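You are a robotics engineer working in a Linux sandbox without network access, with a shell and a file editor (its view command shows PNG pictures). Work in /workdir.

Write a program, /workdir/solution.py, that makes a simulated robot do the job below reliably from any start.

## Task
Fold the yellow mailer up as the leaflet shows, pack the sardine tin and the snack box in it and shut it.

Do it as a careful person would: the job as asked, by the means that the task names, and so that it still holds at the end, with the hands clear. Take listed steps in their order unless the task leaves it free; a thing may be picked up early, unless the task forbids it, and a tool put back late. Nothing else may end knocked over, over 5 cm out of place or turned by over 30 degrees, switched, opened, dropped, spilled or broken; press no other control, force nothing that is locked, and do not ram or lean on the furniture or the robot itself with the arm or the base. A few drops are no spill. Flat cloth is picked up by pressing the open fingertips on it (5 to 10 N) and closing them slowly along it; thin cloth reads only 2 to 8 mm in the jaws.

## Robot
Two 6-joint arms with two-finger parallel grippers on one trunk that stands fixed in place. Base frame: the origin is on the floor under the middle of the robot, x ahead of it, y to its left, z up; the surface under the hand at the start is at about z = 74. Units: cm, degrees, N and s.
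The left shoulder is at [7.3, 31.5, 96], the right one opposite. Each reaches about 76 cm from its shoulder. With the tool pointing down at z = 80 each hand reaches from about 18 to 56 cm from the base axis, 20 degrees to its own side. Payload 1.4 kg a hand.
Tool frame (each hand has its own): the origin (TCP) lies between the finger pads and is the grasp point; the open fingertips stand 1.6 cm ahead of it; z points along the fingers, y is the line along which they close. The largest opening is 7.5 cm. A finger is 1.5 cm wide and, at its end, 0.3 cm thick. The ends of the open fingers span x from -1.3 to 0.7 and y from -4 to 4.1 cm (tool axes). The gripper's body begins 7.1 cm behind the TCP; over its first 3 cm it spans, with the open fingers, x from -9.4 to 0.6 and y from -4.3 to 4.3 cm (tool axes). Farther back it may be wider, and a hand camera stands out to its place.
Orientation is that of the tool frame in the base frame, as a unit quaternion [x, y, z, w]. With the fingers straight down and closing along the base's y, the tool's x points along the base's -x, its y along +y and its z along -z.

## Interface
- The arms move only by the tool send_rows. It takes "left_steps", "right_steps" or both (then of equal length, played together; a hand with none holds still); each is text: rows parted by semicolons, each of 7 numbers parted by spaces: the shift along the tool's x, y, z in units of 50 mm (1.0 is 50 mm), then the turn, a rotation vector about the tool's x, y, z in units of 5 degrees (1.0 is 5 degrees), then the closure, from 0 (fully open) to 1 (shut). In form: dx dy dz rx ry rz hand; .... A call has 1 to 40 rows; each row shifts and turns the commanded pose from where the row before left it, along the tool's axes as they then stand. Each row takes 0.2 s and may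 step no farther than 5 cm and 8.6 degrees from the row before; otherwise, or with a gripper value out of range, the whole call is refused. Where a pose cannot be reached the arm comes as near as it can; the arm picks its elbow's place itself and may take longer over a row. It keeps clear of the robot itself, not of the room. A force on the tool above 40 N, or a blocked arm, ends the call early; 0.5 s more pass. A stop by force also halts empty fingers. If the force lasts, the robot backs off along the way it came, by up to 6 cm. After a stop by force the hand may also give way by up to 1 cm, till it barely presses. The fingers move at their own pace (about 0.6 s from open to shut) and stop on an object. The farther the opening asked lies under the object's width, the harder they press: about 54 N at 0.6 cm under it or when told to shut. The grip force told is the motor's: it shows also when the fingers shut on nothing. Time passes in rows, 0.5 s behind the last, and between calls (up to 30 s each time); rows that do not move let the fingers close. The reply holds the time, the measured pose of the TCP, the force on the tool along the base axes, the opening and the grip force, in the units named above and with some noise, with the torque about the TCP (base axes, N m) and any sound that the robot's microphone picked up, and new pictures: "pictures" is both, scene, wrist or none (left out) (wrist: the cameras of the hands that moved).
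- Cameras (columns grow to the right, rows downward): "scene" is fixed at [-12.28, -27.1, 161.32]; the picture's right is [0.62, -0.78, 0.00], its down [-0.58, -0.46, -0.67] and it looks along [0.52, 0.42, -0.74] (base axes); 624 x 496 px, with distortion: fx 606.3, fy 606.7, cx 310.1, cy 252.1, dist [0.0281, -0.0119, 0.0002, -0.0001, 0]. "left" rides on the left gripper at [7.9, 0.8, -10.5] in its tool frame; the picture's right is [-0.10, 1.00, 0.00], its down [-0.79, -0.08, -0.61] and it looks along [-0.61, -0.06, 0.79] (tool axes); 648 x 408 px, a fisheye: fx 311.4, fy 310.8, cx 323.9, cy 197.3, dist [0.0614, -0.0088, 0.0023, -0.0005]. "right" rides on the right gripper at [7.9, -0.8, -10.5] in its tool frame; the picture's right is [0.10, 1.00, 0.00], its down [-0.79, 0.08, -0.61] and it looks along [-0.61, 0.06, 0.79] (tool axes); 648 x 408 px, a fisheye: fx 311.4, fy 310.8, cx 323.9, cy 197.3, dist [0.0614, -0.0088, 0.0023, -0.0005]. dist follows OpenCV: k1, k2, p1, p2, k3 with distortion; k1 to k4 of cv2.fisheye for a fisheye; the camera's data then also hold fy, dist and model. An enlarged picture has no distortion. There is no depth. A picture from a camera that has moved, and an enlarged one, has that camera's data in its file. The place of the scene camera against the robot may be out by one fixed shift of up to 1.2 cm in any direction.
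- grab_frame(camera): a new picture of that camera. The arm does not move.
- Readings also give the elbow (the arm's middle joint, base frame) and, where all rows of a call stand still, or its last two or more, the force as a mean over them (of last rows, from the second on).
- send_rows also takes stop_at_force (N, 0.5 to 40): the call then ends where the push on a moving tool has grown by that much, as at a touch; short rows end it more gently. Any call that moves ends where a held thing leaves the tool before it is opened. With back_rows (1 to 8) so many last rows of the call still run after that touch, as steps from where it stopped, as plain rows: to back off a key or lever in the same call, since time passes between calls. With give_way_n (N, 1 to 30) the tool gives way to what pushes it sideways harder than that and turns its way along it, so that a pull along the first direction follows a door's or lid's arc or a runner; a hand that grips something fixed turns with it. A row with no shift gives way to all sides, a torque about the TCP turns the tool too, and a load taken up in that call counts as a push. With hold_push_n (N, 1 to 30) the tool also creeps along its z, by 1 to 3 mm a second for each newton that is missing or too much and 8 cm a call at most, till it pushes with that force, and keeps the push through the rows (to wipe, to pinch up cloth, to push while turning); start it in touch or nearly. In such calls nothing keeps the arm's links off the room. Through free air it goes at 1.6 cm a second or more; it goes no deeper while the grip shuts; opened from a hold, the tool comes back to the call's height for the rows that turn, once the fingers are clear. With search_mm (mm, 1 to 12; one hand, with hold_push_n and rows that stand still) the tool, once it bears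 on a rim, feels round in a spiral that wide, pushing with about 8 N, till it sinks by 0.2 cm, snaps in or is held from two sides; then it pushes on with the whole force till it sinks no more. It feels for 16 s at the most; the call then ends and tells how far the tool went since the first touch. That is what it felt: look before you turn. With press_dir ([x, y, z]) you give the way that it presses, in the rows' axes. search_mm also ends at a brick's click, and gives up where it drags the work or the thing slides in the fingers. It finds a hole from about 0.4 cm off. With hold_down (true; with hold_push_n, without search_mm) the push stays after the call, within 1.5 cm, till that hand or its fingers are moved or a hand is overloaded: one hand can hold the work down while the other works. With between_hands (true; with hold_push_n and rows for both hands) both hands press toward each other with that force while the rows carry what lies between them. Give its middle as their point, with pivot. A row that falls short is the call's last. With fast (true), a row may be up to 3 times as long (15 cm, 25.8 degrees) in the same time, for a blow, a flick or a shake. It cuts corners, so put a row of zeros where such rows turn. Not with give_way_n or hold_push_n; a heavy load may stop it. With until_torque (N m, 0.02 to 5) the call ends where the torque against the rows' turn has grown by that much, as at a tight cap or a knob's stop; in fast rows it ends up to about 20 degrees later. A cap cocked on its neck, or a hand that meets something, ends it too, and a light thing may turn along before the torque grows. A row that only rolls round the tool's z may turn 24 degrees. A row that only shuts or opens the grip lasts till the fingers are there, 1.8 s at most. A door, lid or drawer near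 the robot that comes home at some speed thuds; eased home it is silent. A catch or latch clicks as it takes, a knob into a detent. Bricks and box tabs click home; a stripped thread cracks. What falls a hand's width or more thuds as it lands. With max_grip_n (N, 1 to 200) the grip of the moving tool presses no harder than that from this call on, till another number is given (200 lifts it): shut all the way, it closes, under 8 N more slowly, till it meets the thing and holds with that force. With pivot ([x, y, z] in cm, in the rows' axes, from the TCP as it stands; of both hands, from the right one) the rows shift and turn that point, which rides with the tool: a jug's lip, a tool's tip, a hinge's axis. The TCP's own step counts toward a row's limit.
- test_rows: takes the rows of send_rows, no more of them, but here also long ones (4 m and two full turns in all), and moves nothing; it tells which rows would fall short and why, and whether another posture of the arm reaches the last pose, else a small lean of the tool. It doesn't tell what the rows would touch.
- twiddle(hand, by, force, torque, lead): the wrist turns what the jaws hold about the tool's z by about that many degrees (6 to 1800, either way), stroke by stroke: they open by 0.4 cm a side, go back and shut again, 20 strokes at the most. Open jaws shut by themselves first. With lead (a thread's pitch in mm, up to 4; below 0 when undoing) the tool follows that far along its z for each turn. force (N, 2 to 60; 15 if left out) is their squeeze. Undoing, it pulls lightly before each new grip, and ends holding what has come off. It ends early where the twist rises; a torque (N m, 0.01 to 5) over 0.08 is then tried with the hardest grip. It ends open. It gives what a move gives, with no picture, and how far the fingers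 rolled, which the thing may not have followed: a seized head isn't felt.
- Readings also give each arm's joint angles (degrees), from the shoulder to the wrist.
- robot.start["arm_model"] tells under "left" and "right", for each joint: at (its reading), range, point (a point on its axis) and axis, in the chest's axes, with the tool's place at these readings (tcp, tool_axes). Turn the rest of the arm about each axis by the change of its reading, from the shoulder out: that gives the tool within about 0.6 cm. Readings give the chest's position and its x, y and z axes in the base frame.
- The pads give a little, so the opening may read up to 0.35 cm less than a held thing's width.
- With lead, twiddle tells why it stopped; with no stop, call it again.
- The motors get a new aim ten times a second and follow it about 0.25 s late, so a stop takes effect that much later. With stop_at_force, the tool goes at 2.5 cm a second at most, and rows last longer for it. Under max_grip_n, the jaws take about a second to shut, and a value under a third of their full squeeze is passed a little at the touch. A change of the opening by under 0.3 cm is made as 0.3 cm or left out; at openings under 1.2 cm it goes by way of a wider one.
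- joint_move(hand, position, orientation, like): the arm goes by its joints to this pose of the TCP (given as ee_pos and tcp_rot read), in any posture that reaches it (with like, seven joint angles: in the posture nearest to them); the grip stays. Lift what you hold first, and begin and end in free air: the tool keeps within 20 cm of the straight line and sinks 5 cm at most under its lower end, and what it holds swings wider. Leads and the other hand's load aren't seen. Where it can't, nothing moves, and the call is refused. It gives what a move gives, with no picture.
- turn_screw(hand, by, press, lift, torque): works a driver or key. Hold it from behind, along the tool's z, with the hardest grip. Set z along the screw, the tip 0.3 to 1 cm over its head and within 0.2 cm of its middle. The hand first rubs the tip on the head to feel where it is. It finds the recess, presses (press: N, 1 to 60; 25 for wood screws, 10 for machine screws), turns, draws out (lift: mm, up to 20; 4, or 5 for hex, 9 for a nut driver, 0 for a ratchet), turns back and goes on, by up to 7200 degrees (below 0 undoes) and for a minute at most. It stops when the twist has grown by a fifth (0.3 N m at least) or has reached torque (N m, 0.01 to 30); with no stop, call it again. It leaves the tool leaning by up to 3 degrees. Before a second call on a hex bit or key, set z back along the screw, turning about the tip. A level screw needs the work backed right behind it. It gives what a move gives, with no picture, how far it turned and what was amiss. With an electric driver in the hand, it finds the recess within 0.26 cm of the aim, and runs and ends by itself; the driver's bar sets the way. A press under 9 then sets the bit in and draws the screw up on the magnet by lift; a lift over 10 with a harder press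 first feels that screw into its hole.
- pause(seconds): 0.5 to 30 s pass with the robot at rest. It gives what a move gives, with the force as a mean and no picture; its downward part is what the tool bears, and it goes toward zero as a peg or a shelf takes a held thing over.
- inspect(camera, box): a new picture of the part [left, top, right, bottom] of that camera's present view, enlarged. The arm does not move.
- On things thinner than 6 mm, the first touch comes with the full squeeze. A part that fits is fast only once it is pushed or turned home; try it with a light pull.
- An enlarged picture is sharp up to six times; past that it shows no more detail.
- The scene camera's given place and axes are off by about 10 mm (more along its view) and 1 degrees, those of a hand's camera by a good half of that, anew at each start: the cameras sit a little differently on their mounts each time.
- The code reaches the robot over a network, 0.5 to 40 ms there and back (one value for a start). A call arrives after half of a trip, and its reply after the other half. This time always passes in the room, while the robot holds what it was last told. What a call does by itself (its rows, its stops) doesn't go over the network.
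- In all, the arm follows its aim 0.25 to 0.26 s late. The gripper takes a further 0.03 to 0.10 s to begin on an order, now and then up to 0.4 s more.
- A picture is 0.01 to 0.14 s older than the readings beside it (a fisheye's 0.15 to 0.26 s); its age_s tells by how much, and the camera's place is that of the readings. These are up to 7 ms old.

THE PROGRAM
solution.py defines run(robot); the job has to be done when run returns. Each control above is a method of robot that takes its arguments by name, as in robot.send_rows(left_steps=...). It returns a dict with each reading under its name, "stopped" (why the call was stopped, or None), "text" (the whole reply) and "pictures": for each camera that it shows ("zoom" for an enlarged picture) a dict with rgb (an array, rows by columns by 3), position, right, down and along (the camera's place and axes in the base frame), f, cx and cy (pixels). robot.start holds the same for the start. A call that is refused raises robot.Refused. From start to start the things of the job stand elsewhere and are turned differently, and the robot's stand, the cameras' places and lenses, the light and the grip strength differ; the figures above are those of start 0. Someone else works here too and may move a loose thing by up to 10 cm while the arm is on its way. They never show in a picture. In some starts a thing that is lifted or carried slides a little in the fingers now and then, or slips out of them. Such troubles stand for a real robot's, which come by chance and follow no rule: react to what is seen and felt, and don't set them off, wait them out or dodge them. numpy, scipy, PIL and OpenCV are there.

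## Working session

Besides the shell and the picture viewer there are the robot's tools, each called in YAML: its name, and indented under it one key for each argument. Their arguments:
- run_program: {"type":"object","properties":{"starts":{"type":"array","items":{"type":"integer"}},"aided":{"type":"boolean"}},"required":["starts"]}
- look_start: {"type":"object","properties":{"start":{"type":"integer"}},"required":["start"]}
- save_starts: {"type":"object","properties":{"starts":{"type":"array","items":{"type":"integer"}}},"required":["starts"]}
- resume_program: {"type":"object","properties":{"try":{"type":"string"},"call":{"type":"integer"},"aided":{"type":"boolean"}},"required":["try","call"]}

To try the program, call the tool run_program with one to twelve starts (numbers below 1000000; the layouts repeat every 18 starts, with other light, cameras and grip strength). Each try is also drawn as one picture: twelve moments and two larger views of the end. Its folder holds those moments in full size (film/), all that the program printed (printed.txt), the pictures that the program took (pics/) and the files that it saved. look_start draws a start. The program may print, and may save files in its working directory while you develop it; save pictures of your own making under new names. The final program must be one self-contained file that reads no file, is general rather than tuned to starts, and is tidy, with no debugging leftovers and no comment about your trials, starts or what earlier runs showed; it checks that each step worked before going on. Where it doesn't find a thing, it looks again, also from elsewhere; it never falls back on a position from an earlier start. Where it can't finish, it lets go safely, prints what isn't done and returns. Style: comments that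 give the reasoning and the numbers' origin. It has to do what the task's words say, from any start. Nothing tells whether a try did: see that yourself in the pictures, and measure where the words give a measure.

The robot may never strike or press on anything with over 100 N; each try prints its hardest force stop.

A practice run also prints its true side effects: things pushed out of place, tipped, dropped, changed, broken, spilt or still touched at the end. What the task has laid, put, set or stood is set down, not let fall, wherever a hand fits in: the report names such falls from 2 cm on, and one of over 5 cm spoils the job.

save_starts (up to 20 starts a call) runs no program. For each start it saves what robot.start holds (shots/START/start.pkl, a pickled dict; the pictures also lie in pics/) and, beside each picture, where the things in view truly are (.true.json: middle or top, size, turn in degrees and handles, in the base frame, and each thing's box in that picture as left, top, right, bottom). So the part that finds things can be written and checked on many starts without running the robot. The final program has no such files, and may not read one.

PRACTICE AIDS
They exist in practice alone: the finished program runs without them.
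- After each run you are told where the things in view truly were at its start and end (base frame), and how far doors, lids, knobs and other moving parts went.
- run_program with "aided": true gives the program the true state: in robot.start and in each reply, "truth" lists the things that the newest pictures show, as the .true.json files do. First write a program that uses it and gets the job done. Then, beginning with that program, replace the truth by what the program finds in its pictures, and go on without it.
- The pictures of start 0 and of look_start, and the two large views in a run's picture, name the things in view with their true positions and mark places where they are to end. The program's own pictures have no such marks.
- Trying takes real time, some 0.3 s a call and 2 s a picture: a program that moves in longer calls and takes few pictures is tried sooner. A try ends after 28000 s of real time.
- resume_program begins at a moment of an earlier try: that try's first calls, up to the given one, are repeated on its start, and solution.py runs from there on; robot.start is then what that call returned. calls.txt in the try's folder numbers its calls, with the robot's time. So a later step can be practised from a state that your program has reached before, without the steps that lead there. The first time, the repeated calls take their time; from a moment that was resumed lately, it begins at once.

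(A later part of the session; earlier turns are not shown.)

View /tmp/m0.png

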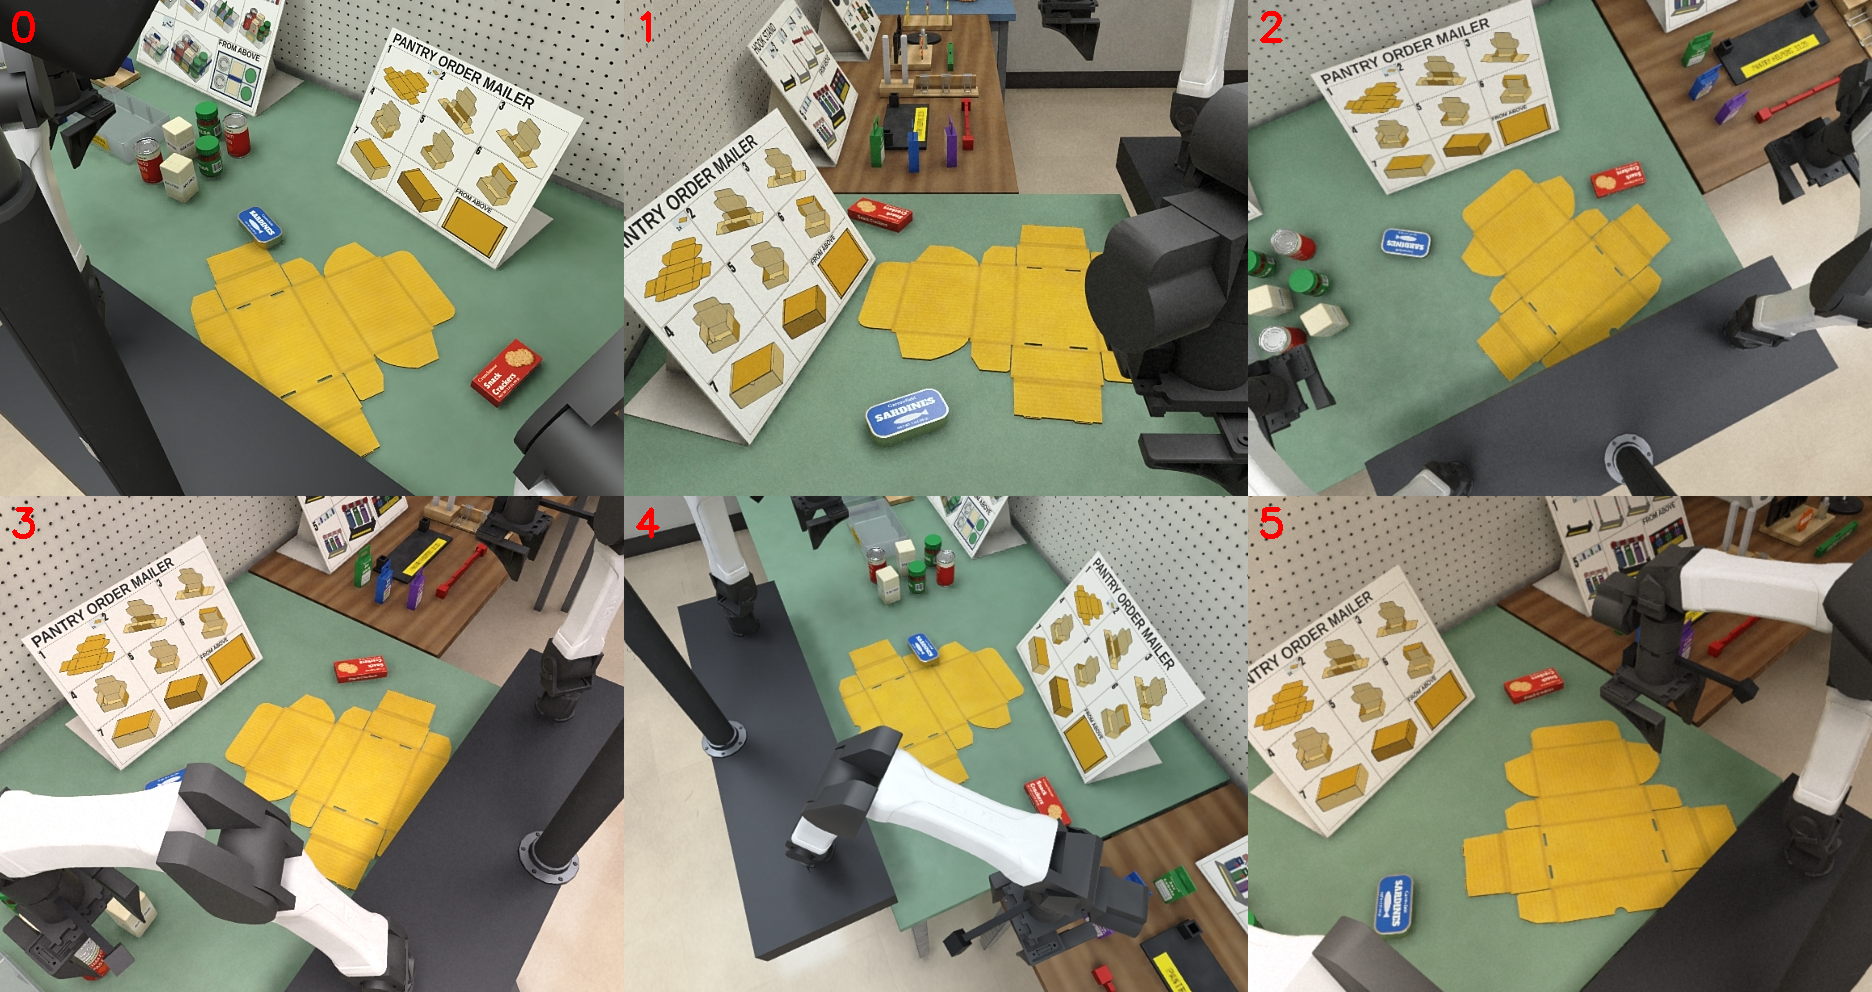

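View /tmp/m1.png

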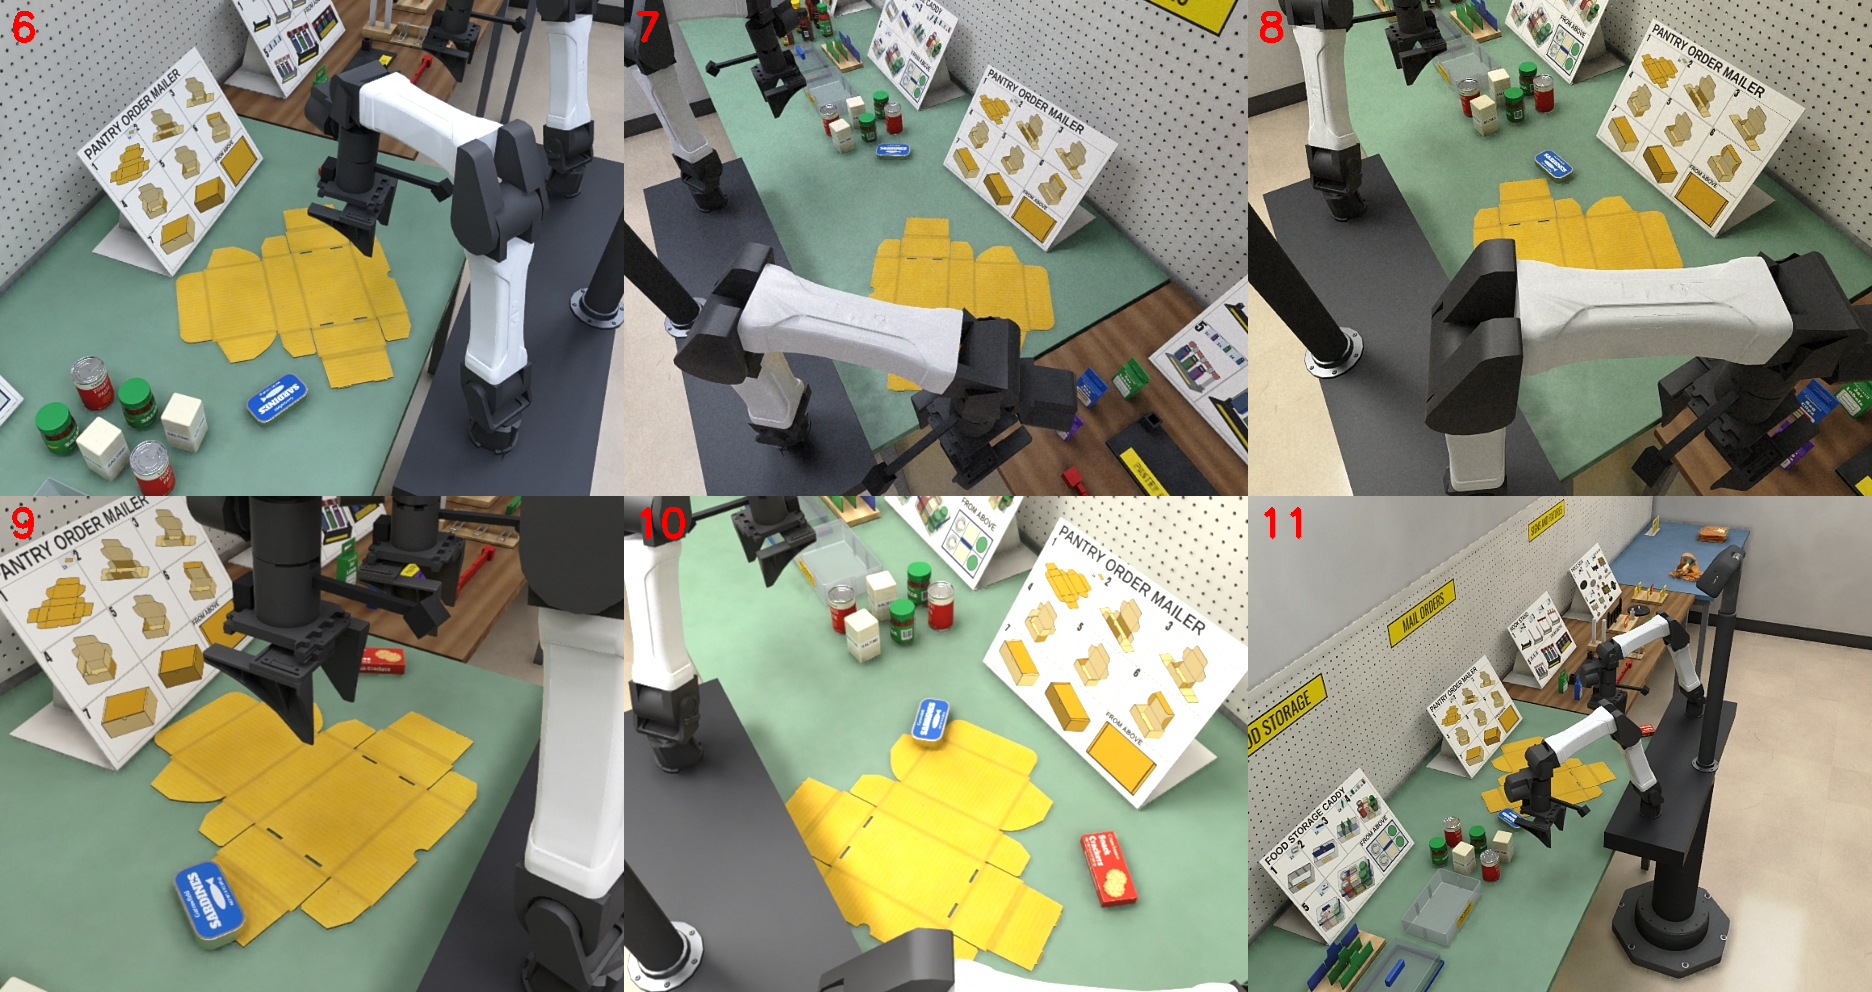

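View /tmp/m2.png

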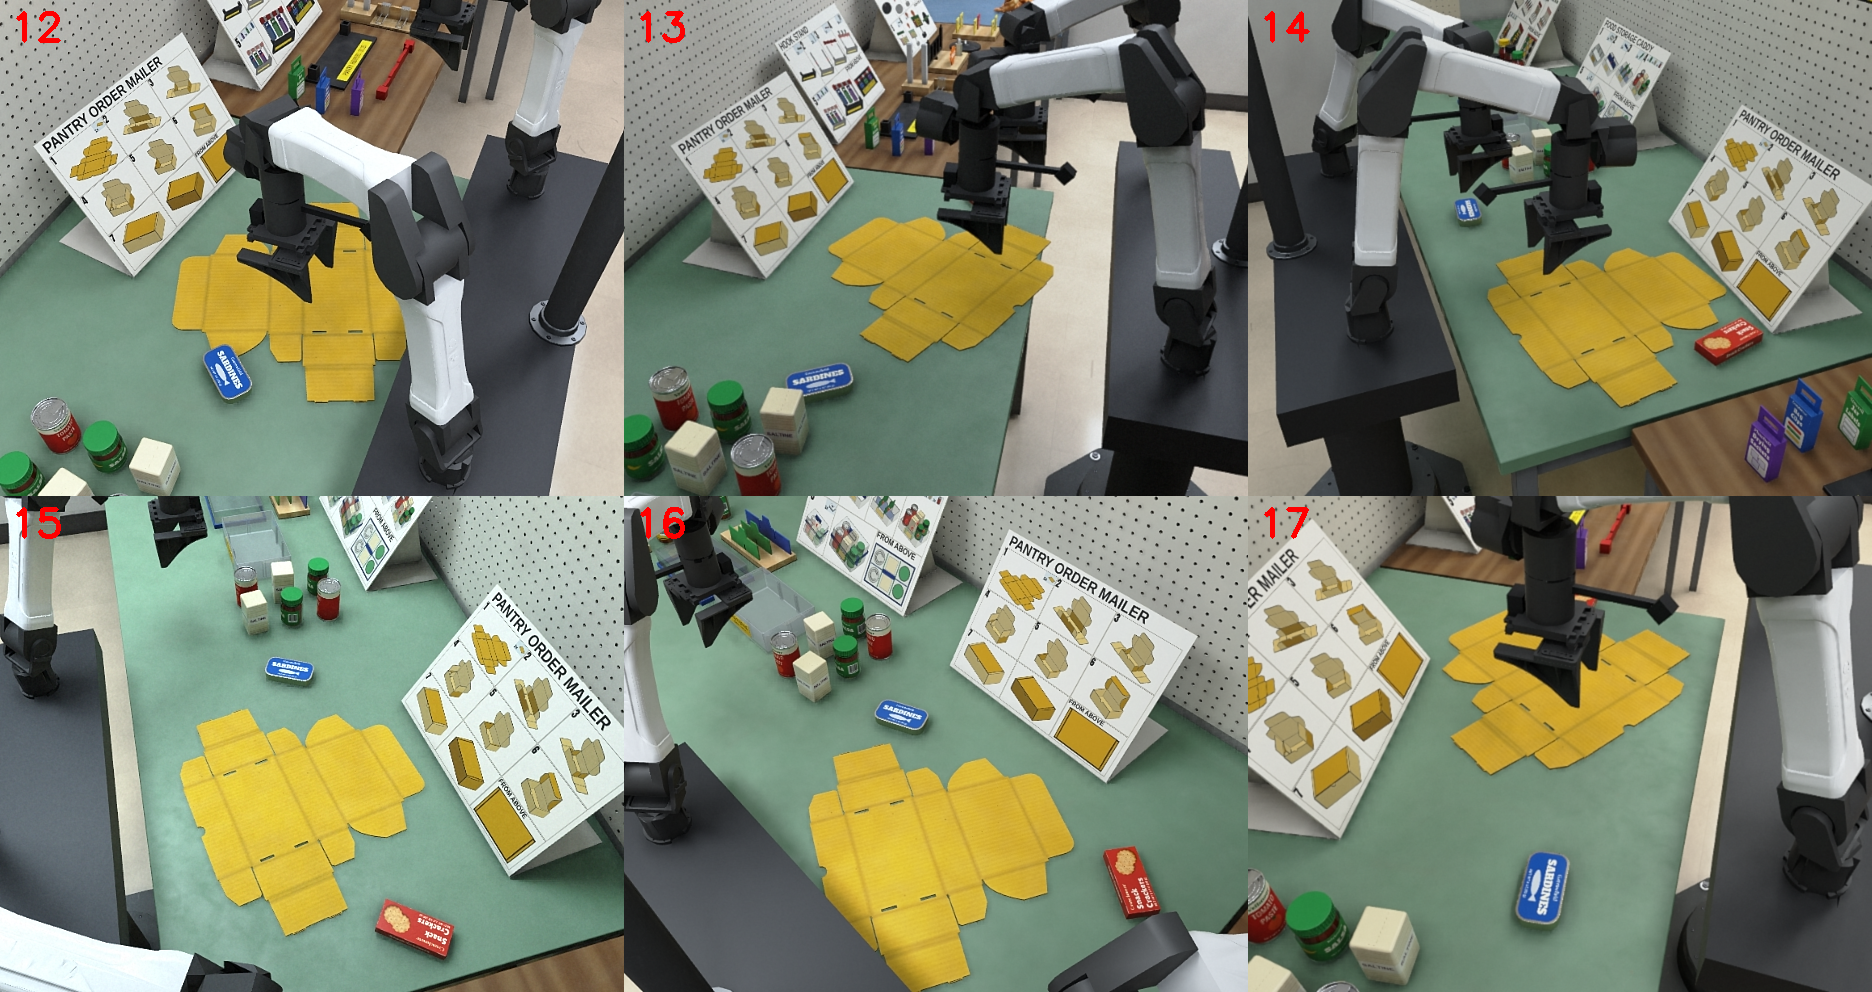

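```bash
mkdir -p /workdir/dev; cd /workdir
cat > solution.py <<'E'
import numpy as np, os, time
from scipy.spatial.transform import Rotation as Rot
def run(robot):
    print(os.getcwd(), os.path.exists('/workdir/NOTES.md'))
    def show(tag,r):
        print(tag,r['time'],r['left_ee_pos'],r['left_tcp_rot'],r['left_force'],r['left_opening'],r['left_joint angles'],r['stopped'])
    show('s',robot.start)
    t=time.time()
    robot.inspect(camera='scene',box=[180,60,440,280])
    for i in range(2):
        show('zero',robot.send_rows(left_steps='0 0 0 0 0 0 0'))
    show('roll',robot.send_rows(left_steps=';'.join(['0 0 0 0 0 4.5 0']*4)))
    robot.inspect(camera='scene',box=[180,60,440,280])
    show('shut',robot.send_rows(left_steps=';'.join(['0 0 0 0 0 0 1']*2)))
    robot.inspect(camera='scene',box=[180,60,440,280])
    show('roll',robot.send_rows(left_steps=';'.join(['0 0 0 0 0 -4.5 1']*4)))
    robot.inspect(camera='scene',box=[180,60,440,280])
    print('real',time.time()-t)
    show('down',robot.send_rows(left_steps=';'.join(['0 0 0.5 0 0 0 1']*8),pictures='both'))
    for i in range(16):
        show('down 3mm',robot.send_rows(left_steps='0 0 0.06 0 0 0 1'))
    for i in range(3):
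        show('zero',robot.send_rows(left_steps='0 0 0 0 0 0 1'))
    r=robot.send_rows(left_steps='0 0 0 0 0 0 1',pictures='both')
    print(r['text'])
    for i in range(10):
        show('up 3mm',robot.send_rows(left_steps='0 0 -0.06 0 0 0 1'))
    print('real',time.time()-t)
    r=robot.send_rows(left_steps=';'.join(['0 0 -0.05 0 0 0 1']*40))
    print('real',time.time()-t)
    print(robot.test_rows(left_steps='-10 0 0 0 0 0 1'))
E
```

```text
(no output)
```

run_program:
  starts: [9]
  aided: true

```text
start 9: the program ran to its end; ended at 38 s after 42 calls; force stops 0; side effects: none; picture: runs/003_start9/film.png
truly, at the start (base frame, cm): yellow mailer middle [36.1, 10.3, 74.1], turned -102.0 degrees; sardine tin middle [41.4, 32.3, 75.3], turned -33.0 degrees; yellow mailer inside top [36.5, 10.2, 74.3], turned -102.0 degrees; snack box middle [48.3, -22.7, 75.0], turned -152.0 degrees; yellow mailer right inner wall middle [31.9, -9.7, 74.1], turned to 0.0 degrees (shut 90.0, open 0.0); yellow mailer right wall top middle [32.6, -6.3, 74.1], turned to 0.0 degrees (shut 90.0, open 0.0); yellow mailer right outer wall middle [33.3, -2.9, 74.1], turned to 0.0 degrees (shut 90.0, open 0.0); yellow mailer right back ear middle [42.5, -4.0, 74.1], turned to 0.0 degrees (shut 90.0, open 0.0); yellow mailer right front ear middle [24.5, -0.3, 74.1], turned to -0.0 degrees (shut 90.0, open 0.0); yellow mailer left front ear middle [29.8, 24.7, 74.2], turned to -0.0 degrees (shut 90.0, open 0.0); yellow mailer left outer wall middle [38.9, 23.5, 74.2], turned to 0.0 degrees (shut 90.0, open 0.0); yellow mailer left wall top middle [39.6, 26.9, 74.1], turned to -0.0 degrees (shut 90.0, open 0.0); yellow mailer left inner wall middle [40.3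, 30.3, 74.1], turned to 0.0 degrees (shut 90.0, open 0.0); yellow mailer front wall middle [27.0, 12.2, 74.1], turned to 0.0 degrees (shut 90.0, open 0.0); yellow mailer right lid wing middle [51.9, -4.8, 74.1], turned to 0.0 degrees (shut 90.0, open 0.0); yellow mailer left back ear middle [47.7, 20.9, 74.1], turned to 0.0 degrees (shut 90.0, open 0.0)
truly, at the end (base frame, cm): yellow mailer middle [36.1, 10.3, 74.2], turned -102.0 degrees; sardine tin middle [41.4, 32.3, 75.3], turned -33.0 degrees; yellow mailer inside top [36.5, 10.2, 74.3], turned -102.0 degrees; snack box middle [48.3, -22.7, 75.0], turned -152.0 degrees; yellow mailer left front ear middle [29.8, 24.7, 74.2], turned to 0.0 degrees (shut 90.0, open 0.0); yellow mailer left outer wall middle [38.9, 23.5, 74.1], turned to -0.0 degrees (shut 90.0, open 0.0); yellow mailer left wall top middle [39.6, 26.9, 74.1], turned to -0.0 degrees (shut 90.0, open 0.0); yellow mailer left inner wall middle [40.3, 30.3, 74.1], turned to 0.0 degrees (shut 90.0, open 0.0); yellow mailer front wall middle [27.0, 12.2, 74.2], turned to 0.0 degrees (shut 90.0, open 0.0); yellow mailer left back ear middle [47.7, 20.9, 74.2], turned to 0.0 degrees (shut 90.0, open 0.0); yellow mailer right inner wall middle [31.9, -9.7, 74.1], turned to 0.0 degrees (shut 90.0, open 0.0); yellow mailer right wall top middle [32.6, -6.3, 74.1], turned to 0.0 degrees (shut 90.0, open 0.0); yellow mailer right outer wall middle [33.3, -2.9, 74.2], turned to -0.0 degrees (shut 90.0, open 0.0); yellow mailer back wall middle [45.2, 8.4, 74.2], turned to -0.0 degrees (shut 90.0, open 0.0); yellow mailer right back ear middle [42.5, -4.0, 74.1], turned to -0.0 degrees (shut 90.0, open 0.0); yellow mailer right front ear middle [24.5,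 -0.3, 74.2], turned to -0.0 degrees (shut 90.0, open 0.0)
truly, parts that move: yellow mailer right inner wall turns from 90 (shut) to 0 (open) degrees: 0 at the start, 0 to 0 on the way, 0 at the end; yellow mailer right wall top turns from 90 (shut) to 0 (open) degrees: 0 at the start, 0 to 0 on the way, 0 at the end; yellow mailer right outer wall turns from 90 (shut) to 0 (open) degrees: 0 at the start, 0 to 0 on the way, -0 at the end; yellow mailer right back ear turns from 90 (shut) to 0 (open) degrees: 0 at the start, 0 to 0 on the way, -0 at the end; yellow mailer right front ear turns from 90 (shut) to 0 (open) degrees: -0 at the start, -0 to -0 on the way, -0 at the end; yellow mailer left front ear turns from 90 (shut) to 0 (open) degrees: -0 at the start, -0 to -0 on the way, 0 at the end; yellow mailer left outer wall turns from 90 (shut) to 0 (open) degrees: 0 at the start, 0 to 0 on the way, -0 at the end; yellow mailer left wall top turns from 90 (shut) to 0 (open) degrees: -0 at the start, -0 to -0 on the way, -0 at the end
5.2, 2.0], 'yaw': -152.0, 'tilt': 0, 'foot_top_z': [74.0, 76.0]}, {'name': 'yellow mailer left front ear', 'centre': [29.8, 24.7, 74.2], 'handles': [[30.6, 26.7, 74.2]], 'moves': 'turns', 'axis': [0.98, -0.21, 0.0], 'pivot': [29.0, 22.0, 74.2], 'now': 0.0, 'shut_open': [90.0, 0.0]}, {'name': 'yellow mailer left outer wall', 'centre': [38.9, 23.5, 74.1], 'moves': 'turns', 'axis': [0.98, -0.21, 0.0], 'pivot': [38.2, 20.4, 74.2], 'now': -0.0, 'shut_open': [90.0, 0.0]}, {'name': 'yellow mailer left wall top', 'centre': [39.6, 26.9, 74.1], 'moves': 'turns', 'axis': [0.98, -0.21, 0.0], 'pivot': [39.5, 26.6, 74.1], 'now': -0.0, 'shut_open': [90.0, 0.0]}, {'name': 'yellow mailer left inner wall', 'centre': [40.3, 30.3, 74.1], 'handles': [[40.8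, 32.6, 74.1]], 'moves': 'turns', 'axis': [0.98, -0.21, 0.0], 'pivot': [39.7, 27.2, 74.1], 'now': 0.0, 'shut_open': [90.0, 0.0]}, {'name': 'yellow mailer front wall', 'centre': [27.0, 12.2, 74.2], 'moves': 'turns', 'axis': [0.21, 0.98, 0.0], 'pivot': [30.1, 11.6, 74.2], 'now': 0.0, 'shut_open': [90.0, 0.0]}, {'name': 'yellow mailer left back ear', 'centre': [47.7, 20.9, 74.2], 'handles': [[47.8, 23.1, 74.2]], 'moves': 'turns', 'axis': [0.98, -0.21, 0.0], 'pivot': [47.3, 18.2, 74.1], 'now': 0.0, 'shut_open': [90.0, 0.0]}, {'name': 'yellow mailer right inner wall', 'centre': [31.9, -9.7, 74.1], 'handles': [[31.4, -11.9, 74.1]], 'moves': 'turns', 'axis': [-0.98, 0.21, 0.0], 'pivot': [32.5, -6.6, 74.1], 'now': 0.0, 'shut_open': [90.0, 0.0]}, {'name': 'yellow mailer right wall top', 'centre': [32.6, -6.3, 74.1], 'moves': 'turns', 'axis': [-0.98, 0.21, 0.0], 'pivot': [32.7, -6.0, 74.1], 'now': 0.0, 'shut_open': [90.0, 0.0]}, {'name': 'yellow mailer right outer wall', 'centre': [33.3, -2.9, 74.2], 'moves': 'turns', 'axis': [-0.98, 0.21, 0.0], 'pivot': [34.0, 0.2, 74.2], 'now': -0.0, 'shut_open': [90.0, 0.0]}, {'name': 'yellow mailer back wall', 'centre': [45.2, 8.4, 74.2], 'moves': 'turns', 'axis': [-0.21, -0.98, 0.0], 'pivot': [42.1, 9.0, 74.2], 'now': -0.0, 'shut_open': [90.0, 0.0]}, {'name': 'yellow mailer right back ear', 'centre': [42.5, -4.0, 74.1], 'handles': [[41.6, -6.1, 74.1]], 'moves': 'turns', 'axis': [-0.98, 0.21, 0.0], 'pivot': [43.2, -1.4, 74.2], 'now': -0.0, 'shut_open': [90.0, 0.0]}, {'name': 'yellow mailer right front ear', 'centre': [24.5, -0.3, 74.2], 'handles': [[24.4, -2.5, 74.2]], 'moves': 'turns', 'axis': [-0.98, 0.21, 0.0], 'pivot': [24.9, 2.5, 74.2], 'now': -0.0, 'shut_open': [90.0, 0.0]}], 'pictures': {}}
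```

```bash
cd /workdir; d=$(ls -d runs/* | tail -1); cat $d/printed.txt; ls $d/pics; head -5 $d/calls.txt
```

```text
/workdir/runs/003_start9 True
s 0.0 [32.83, 21.86, 98.88] [-0.001, 1.0, -0.003, -0.001] [0.1, 0.7, -0.2] 7.5 [14.5, 11.1, 0.0, 90.4, 78.5, 89.7, 14.5] None
zero 0.8 [32.84, 21.87, 98.88] [-0.001, 1.0, -0.003, -0.001] [-0.7, 0.6, 0.2] 7.5 [14.4, 11.1, 0.0, 90.4, 78.5, 89.7, 14.5] None
zero 1.5 [32.84, 21.87, 98.88] [-0.001, 1.0, -0.003, -0.001] [-0.3, -0.6, -0.6] 7.5 [14.4, 11.1, 0.0, 90.4, 78.5, 89.7, 14.5] None
roll 2.8 [32.81, 21.89, 98.87] [0.706, 0.708, -0.004, 0.0] [-2.8, 2.2, -2.8] 7.5 [24.8, 5.3, 0.0, 97.0, 77.8, 89.6, -65.0] None
shut 4.2 [32.79, 21.91, 98.87] [0.705, 0.709, -0.003, -0.001] [-0.9, 1.0, -0.1] 0.0 [24.8, 5.3, 0.0, 97.0, 77.9, 89.7, -65.0] None
roll 5.5 [32.83, 21.81, 98.91] [0.001, 1.0, -0.004, 0.0] [0.1, 0.3, 0.6] 0.0 [14.5, 11.0, 0.0, 90.4, 78.4, 89.5, 14.3] None
real 7.362445831298828
down 7.7 [32.83, 21.75, 79.06] [0.001, 1.0, -0.004, 0.001] [1.9, -0.2, 1.2] 0.0 [14.6, 25.4, 0.0, 119.9, 34.4, 89.6, 14.5] None
down 3mm 8.4 [32.86, 21.78, 78.76] [0.001, 1.0, -0.004, 0.001] [0.2, -0.4, 1.0] 0.0 [14.5, 26.0, 0.0, 119.9, 33.9, 89.6, 14.5] None
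down 3mm 9.2 [32.89, 21.78, 78.42] [0.001, 1.0, -0.004, 0.0] [-0.8, -0.6, 0.2] 0.0 [14.5, 26.6, 0.0, 120.1, 33.2, 89.6, 14.4] None
down 3mm 9.9 [32.91, 21.72, 78.14] [0.001, 1.0, -0.004, 0.001] [-0.6, 0.8, 1.1] 0.0 [14.6, 27.1, 0.0, 120.1, 32.6, 89.6, 14.5] None
down 3mm 10.6 [32.89, 21.74, 77.82] [0.001, 1.0, -0.004, 0.0] [-0.8, -0.3, 0.6] 0.0 [14.6, 27.6, 0.0, 120.3, 32.0, 89.6, 14.5] None
down 3mm 11.3 [32.84, 21.67, 77.53] [0.002, 1.0, -0.004, 0.0] [-3.3, 1.8, 1.7] 0.0 [14.7, 27.9, 0.0, 120.6, 31.3, 89.6, 14.5] None
down 3mm 12.1 [32.85, 21.75, 77.23] [0.001, 1.0, -0.004, -0.001] [0.4, 0.6, 0.2] 0.0 [14.6, 28.5, 0.0, 120.6, 30.9, 89.6, 14.5] None
down 3mm 12.8 [32.94, 21.73, 76.92] [0.001, 1.0, -0.004, 0.0] [0.1, 0.1, 0.5] 0.0 [14.6, 29.0, 0.0, 120.7, 30.1, 89.6, 14.5] None
down 3mm 13.5 [32.93, 21.77, 76.61] [0.001, 1.0, -0.004, 0.001] [-0.4, -0.1, 1.6] 0.0 [14.5, 29.4, 0.0, 121.0, 29.4, 89.6, 14.4] None
down 3mm 14.3 [32.87, 21.78, 76.37] [0.001, 1.0, -0.004, 0.001] [0.7, 0.2, 0.5] 0.0 [14.5, 29.9, 0.0, 121.1, 28.9, 89.6, 14.5] None
down 3mm 15.0 [32.92, 21.75, 75.99] [0.001, 1.0, -0.004, 0.0] [-1.0, 1.0, 0.3] 0.0 [14.6, 30.5, 0.0, 121.1, 28.3, 89.6, 14.5] None
down 3mm 15.7 [32.97, 21.75, 75.79] [0.0, 1.0, -0.004, 0.001] [0.6, -0.5, 3.3] 0.0 [14.5, 30.9, 0.0, 121.1, 27.8, 89.6, 14.5] None
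down 3mm 16.4 [32.97, 21.73, 75.76] [0.001, 1.0, -0.004, 0.001] [-0.6, 0.5, 4.5] 0.0 [14.5, 30.9, 0.0, 121.1, 27.7, 89.6, 14.5] None
down 3mm 17.2 [32.97, 21.71, 75.75] [0.001, 1.0, -0.004, 0.001] [-1.6, 0.0, 7.1] 0.0 [14.6, 31.0, 0.0, 121.1, 27.6, 89.6, 14.5] None
down 3mm 17.9 [32.97, 21.75, 75.72] [0.0, 1.0, -0.004, 0.001] [-2.0, 1.2, 9.5] 0.0 [14.5, 31.0, 0.0, 121.1, 27.6, 89.6, 14.5] None
down 3mm 18.6 [32.97, 21.72, 75.7] [0.001, 1.0, -0.004, 0.001] [-1.8, 1.0, 10.2] 0.0 [14.6, 31.1, 0.0, 121.2, 27.6, 89.6, 14.5] None
down 3mm 19.4 [32.97, 21.74, 75.68] [0.001, 1.0, -0.004, 0.001] [-4.0, 0.6, 12.6] 0.0 [14.5, 31.1, 0.0, 121.1, 27.5, 89.6, 14.5] None
zero 20.1 [32.97, 21.74, 75.68] [0.0, 1.0, -0.004, 0.001] [-3.6, 0.4, 12.5] 0.0 [14.5, 31.1, 0.0, 121.1, 27.6, 89.6, 14.5] None
zero 20.8 [32.97, 21.74, 75.68] [0.0, 1.0, -0.004, 0.001] [-2.6, 0.5, 13.2] 0.0 [14.5, 31.1, 0.0, 121.1, 27.6, 89.6, 14.5] None
zero 21.5 [32.97, 21.74, 75.68] [0.0, 1.0, -0.004, 0.001] [-3.2, 0.0, 13.0] 0.0 [14.5, 31.1, 0.0, 121.1, 27.6, 89.6, 14.5] None
time: 22.2
left_ee_pos: [32.97, 21.73, 75.68]
left_tcp_rot: [0.0, 1.0, -0.004, 0.001]
left_force: [-2.7, 0.8, 11.8]
left_mean force: [-3.04, 0.89, 12.47]
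left_moment: [0.07, -0.07, 0.06]
left_opening: 0.0
left_grasp_force: 39.3
left_joint angles: [14.5, 31.1, 0.0, 121.1, 27.6, 89.6, 14.5]
left_elbow: [21.1, 26.1, 118.6]
right_ee_pos: [32.45, -7.78, 95.03]
right_tcp_rot: [0.003, 1.0, 0.003, 0.0]
right_force: [-0.4, 0.2, 0.7]
right_mean force: [0.04, 0.24, -0.15]
right_moment: [0.0, 0.04, -0.01]
right_opening: 7.5
right_grasp_force: 0.0
right_joint angles: [35.6, 23.9, 0.0, 82.3, 73.6, 89.8, 36.0]
right_elbow: [16.3, -22.59, 120.1]
left joints allow a turn about the tool's z of: [140.0, -100.0]
chest position: [-0.0, -0.02, 96.0]
chest axes: [[1.0, 0.0, 0.0001], [0.0, 1.0, 0.0001], [-0.0001, -0.0001, 1.0]]
up 3mm 23.0 [32.97, 21.73, 75.71] [0.001, 1.0, -0.004, 0.001] [-2.1, 0.4, 10.5] 0.0 [14.5, 31.1, 0.0, 121.1, 27.6, 89.6, 14.5] None
up 3mm 23.7 [32.97, 21.72, 75.74] [0.001, 1.0, -0.004, 0.001] [-1.6, -0.1, 7.2] 0.0 [14.6, 31.0, 0.0, 121.1, 27.7, 89.6, 14.5] None
up 3mm 24.4 [32.99, 21.75, 75.76] [0.0, 1.0, -0.004, 0.001] [-2.6, -0.8, 3.6] 0.0 [14.5, 31.0, 0.0, 121.1, 27.7, 89.6, 14.5] None
up 3mm 25.2 [32.96, 21.71, 75.8] [0.001, 1.0, -0.004, 0.001] [0.0, 0.2, 2.5] 0.0 [14.6, 30.9, 0.0, 121.1, 27.8, 89.5, 14.5] None
up 3mm 25.9 [32.95, 21.73, 75.81] [0.001, 1.0, -0.004, 0.0] [1.6, -0.3, 1.6] 0.0 [14.6, 30.9, 0.0, 121.1, 27.8, 89.5, 14.5] None
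up 3mm 26.6 [32.91, 21.74, 75.85] [0.001, 1.0, -0.004, 0.0] [1.1, -1.1, -0.6] 0.0 [14.6, 30.9, 0.0, 121.1, 28.0, 89.5, 14.5] None
up 3mm 27.3 [32.77, 21.79, 76.07] [0.0, 1.0, -0.003, -0.003] [2.3, 0.0, -2.2] 0.0 [14.5, 30.5, 0.0, 121.1, 28.7, 89.5, 14.5] None
up 3mm 28.1 [32.68, 21.82, 76.34] [0.0, 1.0, -0.002, -0.004] [0.1, -0.1, -1.4] 0.0 [14.5, 30.1, 0.0, 121.0, 29.4, 89.5, 14.5] None
up 3mm 28.8 [32.73, 21.78, 76.64] [0.001, 1.0, -0.003, -0.003] [0.3, -0.3, -1.0] 0.0 [14.6, 29.5, 0.0, 120.9, 29.8, 89.5, 14.5] None
up 3mm 29.5 [32.69, 21.83, 76.9] [0.0, 1.0, -0.004, -0.004] [1.5, -1.0, -0.7] 0.0 [14.5, 29.1, 0.0, 120.8, 30.4, 89.5, 14.5] None
real 39.38516068458557
real 44.87303304672241
{'stopped': None, 'text': 'left hand would fall short: row 1 (row 1: joint 4 at its end (1 is at the shoulder); short by 30.7 cm and 0.0 degrees; no clear posture reaches the last pose from here)', 'left hand would fall short': 'row 1 (row 1: joint 4 at its end (1 is at the shoulder); short by 30.7 cm and 0.0 degrees; no clear posture reaches the last pose from here)', 'truth': [{'name': 'yellow mailer', 'centre': [36.1, 10.3, 74.2], 'size': [20.6, 12.3, 0.3], 'yaw': -102.0, 'tilt': 0, 'foot_top_z': [74.0, 74.3]}, {'name': 'sardine tin', 'centre': [41.4, 32.3, 75.3], 'size': [10.4, 5.6, 2.0], 'yaw': -33.0, 'tilt': 0, 'foot_top_z': [74.3, 76.3]}, {'name': 'yellow mailer inside', 'top': [36.5, 10.2, 74.3], 'size': [16.2, 9.6], 'yaw': -102.0}, {'name': 'snack box', 'centre': [48.3, -22.7, 75.0], 'size': [11.5, 5.2, 2.0], 'yaw': -152.0, 'tilt': 0, 'foot_top_z': [74.0, 76.0]}, {'name': 'yellow mailer left front ear', 'centre': [29.8, 24.7, 74.2], 'handles': [[30.6, 26.7, 74.2]], 'moves': 'turns', 'axis': [0.98, -0.21, 0.0], 'pivot': [29.0, 22.0, 74.2], 'now': 0.0, 'shut_open': [90.0, 0.0]},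 {'name': 'yellow mailer left outer wall', 'centre': [38.9, 23.5, 74.1], 'moves': 'turns', 'axis': [0.98, -0.21, 0.0], 'pivot': [38.2, 20.4, 74.2], 'now': -0.0, 'shut_open': [90.0, 0.0]}, {'name': 'yellow mailer left wall top', 'centre': [39.6, 26.9, 74.1], 'moves': 'turns', 'axis': [0.98, -0.21, 0.0], 'pivot': [39.5, 26.6, 74.1], 'now': -0.0, 'shut_open': [90.0, 0.0]}, {'name': 'yellow mailer left inner wall', 'centre': [40.3, 30.3, 74.1], 'handles': [[40.8, 32.6, 74.1]], 'moves': 'turns', 'axis': [0.98, -0.21, 0.0], 'pivot': [39.7, 27.2, 74.1], 'now': 0.0, 'shut_open': [90.0, 0.0]}, {'name': 'yellow mailer front wall', 'centre': [27.0, 12.2, 74.2], 'moves': 'turns', 'axis': [0.21, 0.98, 0.0], 'pivot': [30.1, 11.6, 74.2], 'now': 0.0, 'shut_open': [90.0, 0.0]}, {'name': 'yellow mailer left back ear', 'centre': [47.7, 20.9, 74.2], 'handles': [[47.8, 23.1, 74.2]], 'moves': 'turns', 'axis': [0.98, -0.21, 0.0], 'pivot': [47.3, 18.2, 74.1], 'now': 0.0, 'shut_open': [90.0, 0.0]}, {'name': 'yellow mailer right inner wall', 'centre': [31.9, -9.7, 74.1], 'handles': [[31.4, -11.9, 74.1]], 'moves': 'turns', 'axis': [-0.98, 0.21, 0.0], 'pivot': [32.5, -6.6, 74.1], 'now': 0.0, 'shut_open': [90.0, 0.0]}, {'name': 'yellow mailer right wall top', 'centre': [32.6, -6.3, 74.1], 'moves': 'turns', 'axis': [-0.98, 0.21, 0.0], 'pivot': [32.7, -6.0, 74.1], 'now': 0.0, 'shut_open': [90.0, 0.0]}, {'name': 'yellow mailer right outer wall', 'centre': [33.3, -2.9, 74.2], 'moves': 'turns', 'axis': [-0.98, 0.21, 0.0], 'pivot': [34.0, 0.2, 74.2], 'now': -0.0, 'shut_open': [90.0, 0.0]}, {'name': 'yellow mailer back wall', 'centre': [45.2, 8.4, 74.2], 'moves': 'turns', 'axis': [-0.21, -0.98, 0.0], 'pivot': [42.1, 9.0, 74.2], 'now': -0.0, 'shut_open': [90.0, 0.0]}, {'name': 'yellow mailer right back ear',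 'centre': [42.5, -4.0, 74.1], 'handles': [[41.6, -6.1, 74.1]], 'moves': 'turns', 'axis': [-0.98, 0.21, 0.0], 'pivot': [43.2, -1.4, 74.2], 'now': -0.0, 'shut_open': [90.0, 0.0]}, {'name': 'yellow mailer right front ear', 'centre': [24.5, -0.3, 74.2], 'handles': [[24.4, -2.5, 74.2]], 'moves': 'turns', 'axis': [-0.98, 0.21, 0.0], 'pivot': [24.9, 2.5, 74.2], 'now': -0.0, 'shut_open': [90.0, 0.0]}], 'pictures': {}}
000_left.json
000_left.png
000_right.json
000_right.png
000_scene.json
000_scene.png
001_zoom.json
001_zoom.png
005_zoom.json
005_zoom.png
007_zoom.json
007_zoom.png
010_zoom.json
010_zoom.png
011_left.json
011_left.png
011_scene.json
011_scene.png
033_left.json
033_left.png
033_scene.json
033_scene.png
1 0.1 s inspect
2 0.8 s send_rows
3 1.5 s send_rows
4 2.8 s send_rows
5 2.9 s inspect
```

```bash
cd /workdir; cat > dev/mont.py <<'E'
#!/usr/bin/env python3
import sys,cv2,numpy as np,os
# mont.py out cols width files...
out,cols,w=sys.argv[1],int(sys.argv[2]),int(sys.argv[3])
ims=[]
for f in sys.argv[4:]:
    im=cv2.imread(f); s=w/im.shape[1]
    im=cv2.resize(im,None,fx=s,fy=s,interpolation=cv2.INTER_AREA if s<1 else cv2.INTER_CUBIC)
    cv2.putText(im,os.path.basename(f)[:-4],(4,14),0,0.45,(255,0,255),1)
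    ims.append(im)
rows=[]
for i in range(0,len(ims),cols):
    r=ims[i:i+cols]; h=max(x.shape[0] for x in r)
    row=np.zeros((h,w*cols,3),np.uint8)
    for j,x in enumerate(r): row[:x.shape[0],j*w:j*w+min(w,x.shape[1])]=x[:,:w]
    rows.append(row)
cv2.imwrite(out,np.vstack(rows))
E
chmod +x dev/mont.py; cd runs/003_start9/pics; python3 -c "
import cv2,numpy as np
for n in ['001','005','007','010']:
    im=cv2.imread(n+'_zoom.png'); cv2.imwrite('/tmp/'+n+'.png',(255*(im/255.)**0.55).astype(np.uint8))
"; /workdir/dev/mont.py /tmp/v.png 3 560 /tmp/001.png /tmp/005.png /tmp/007.png 033_scene.png 011_left.png 033_left.png
```

```text
(no output)
```

View /tmp/v.png

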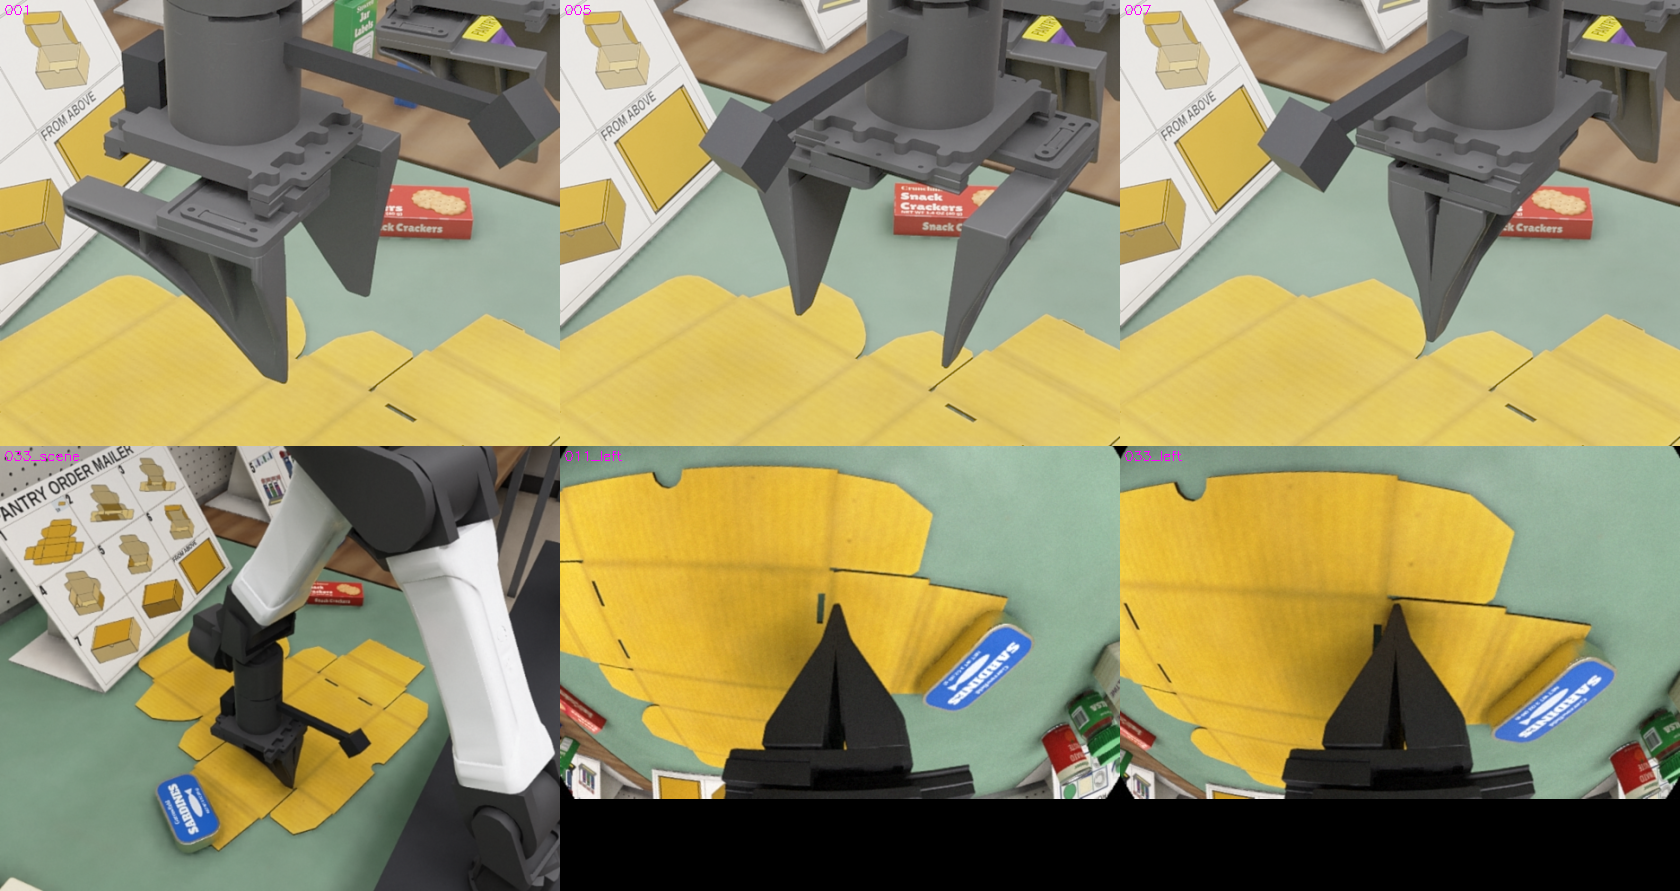

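```bash
cd /workdir; cat > /tmp/a.py <<'E'
import json,numpy as np
from scipy.optimize import least_squares
obs=[];init=[]
for s in range(18):
    th={}
    for c in('scene','left','right'):
        for t in json.load(open(f'shots/{s}/pics/000_{c}.true.json'))['things']: th[t['name']]=t
    m=th['yellow mailer']; init+= [*m['centre'][:2],np.radians(m['yaw']+90)]
    obs.append((s,'floor',1,m['centre'][:2]))
    for n,t in th.items():
        if 'pivot' in t:
            n=n[14:]; sg=-1 if 'right' in n else 1; n=n.replace('left ','').replace('right ','')
            obs.append((s,n+' c',sg,t['centre'][:2])); obs.append((s,n+' p',sg,t['pivot'][:2]))
            if 'handles' in t: obs.append((s,n+' h',sg,t['handles'][0][:2]))
names=sorted({o[1] for o in obs})
def res(p):
    P=p[:54].reshape(18,3);Q=p[54:].reshape(-1,2);r=[]
    for s,n,sg,xy in obs:
        q=Q[names.index(n)]*[1,sg];c,si=np.cos(P[s,2]),np.sin(P[s,2])
        r+=[P[s,0]+c*q[0]-si*q[1]-xy[0],P[s,1]+si*q[0]+c*q[1]-xy[1]]
    r+=list(10*Q[names.index('floor')]); r+=list((P[:,2]-np.array(init)[2::3])*3)
    return np.array(r)
o=least_squares(res,np.r_[init,np.zeros(2*len(names))])
for n,q in zip(names,o.x[54:].reshape(-1,2)): print(n,q.round(2))
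np.save('dev/true_pose.npy',o.x[:54].reshape(18,3)); print(np.abs(o.fun).max())
E
python3 /tmp/a.py
cat > dev/lib0.py <<'E'
import numpy as np, cv2
def project(pic, P):
    P=np.asarray(P,float); d=P-pic['position']
    x,y,z=d@np.asarray(pic['right']),d@np.asarray(pic['down']),d@np.asarray(pic['along'])
    k=pic.get('dist'); fy=pic.get('fy',pic['f'])
    if pic.get('model')=='fisheye':
        r=np.hypot(x,y)+1e-9; t=np.arctan2(r,z); t2=t*t
        s=t*(1+t2*(k[0]+t2*(k[1]+t2*(k[2]+t2*k[3]))))/r
        a,b=x*s,y*s
    else:
        a,b=x/z,y/z
        if k is not None:
            r2=a*a+b*b; s=1+r2*(k[0]+r2*(k[1]+r2*k[4]))
            a,b=a*s+2*k[2]*a*b+k[3]*(r2+2*a*a),b*s+k[2]*(r2+2*b*b)+2*k[3]*a*b
    return np.stack([pic['f']*a+pic['cx'],fy*b+pic['cy']],-1)
E
cat > solution.py <<'E'
import pickle
def run(robot):
    import numpy as np
    rgb=robot.start['pictures']['scene']['rgb']
    out=[]
    for box in ([130,190,490,490],[170,200,350,350],[290,200,470,350],[170,340,350,490],[290,300,470,450]):
        out.append(robot.inspect(camera='scene',box=box)['pictures']['zoom'])
    pickle.dump(out,open('z.pkl','wb'))
E
```

```text
back ear c [ 9.19 12.75]
back ear h [ 8.81 14.93]
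back ear p [9.38 9.98]
back wall c [9.32 0.01]
back wall p [6.16 0.  ]
floor [-0.  0.]
front ear c [-9.17 12.74]
front ear h [-8.76 14.94]
front ear p [-9.37 10.  ]
front wall c [-9.26 -0.02]
front wall p [-6.14 -0.  ]
inner wall c [1.000e-02 2.042e+01]
inner wall h [-0.   22.74]
inner wall p [1.000e-02 1.731e+01]
lid c [18.45 -0.03]
lid p [ 1.244e+01 -1.000e-02]
lid wing c [18.56 11.54]
lid wing h [19.86 13.81]
lid wing p [18.31  9.21]
outer wall c [1.00e-02 1.35e+01]
outer wall p [1.000e-02 1.032e+01]
tuck flap c [27.23  0.03]
tuck flap h [29.16 -0.04]
tuck flap p [24.36 -0.04]
wall top c [ 0.   16.99]
wall top p [1.000e-02 1.663e+01]
0.06190019015119219
```

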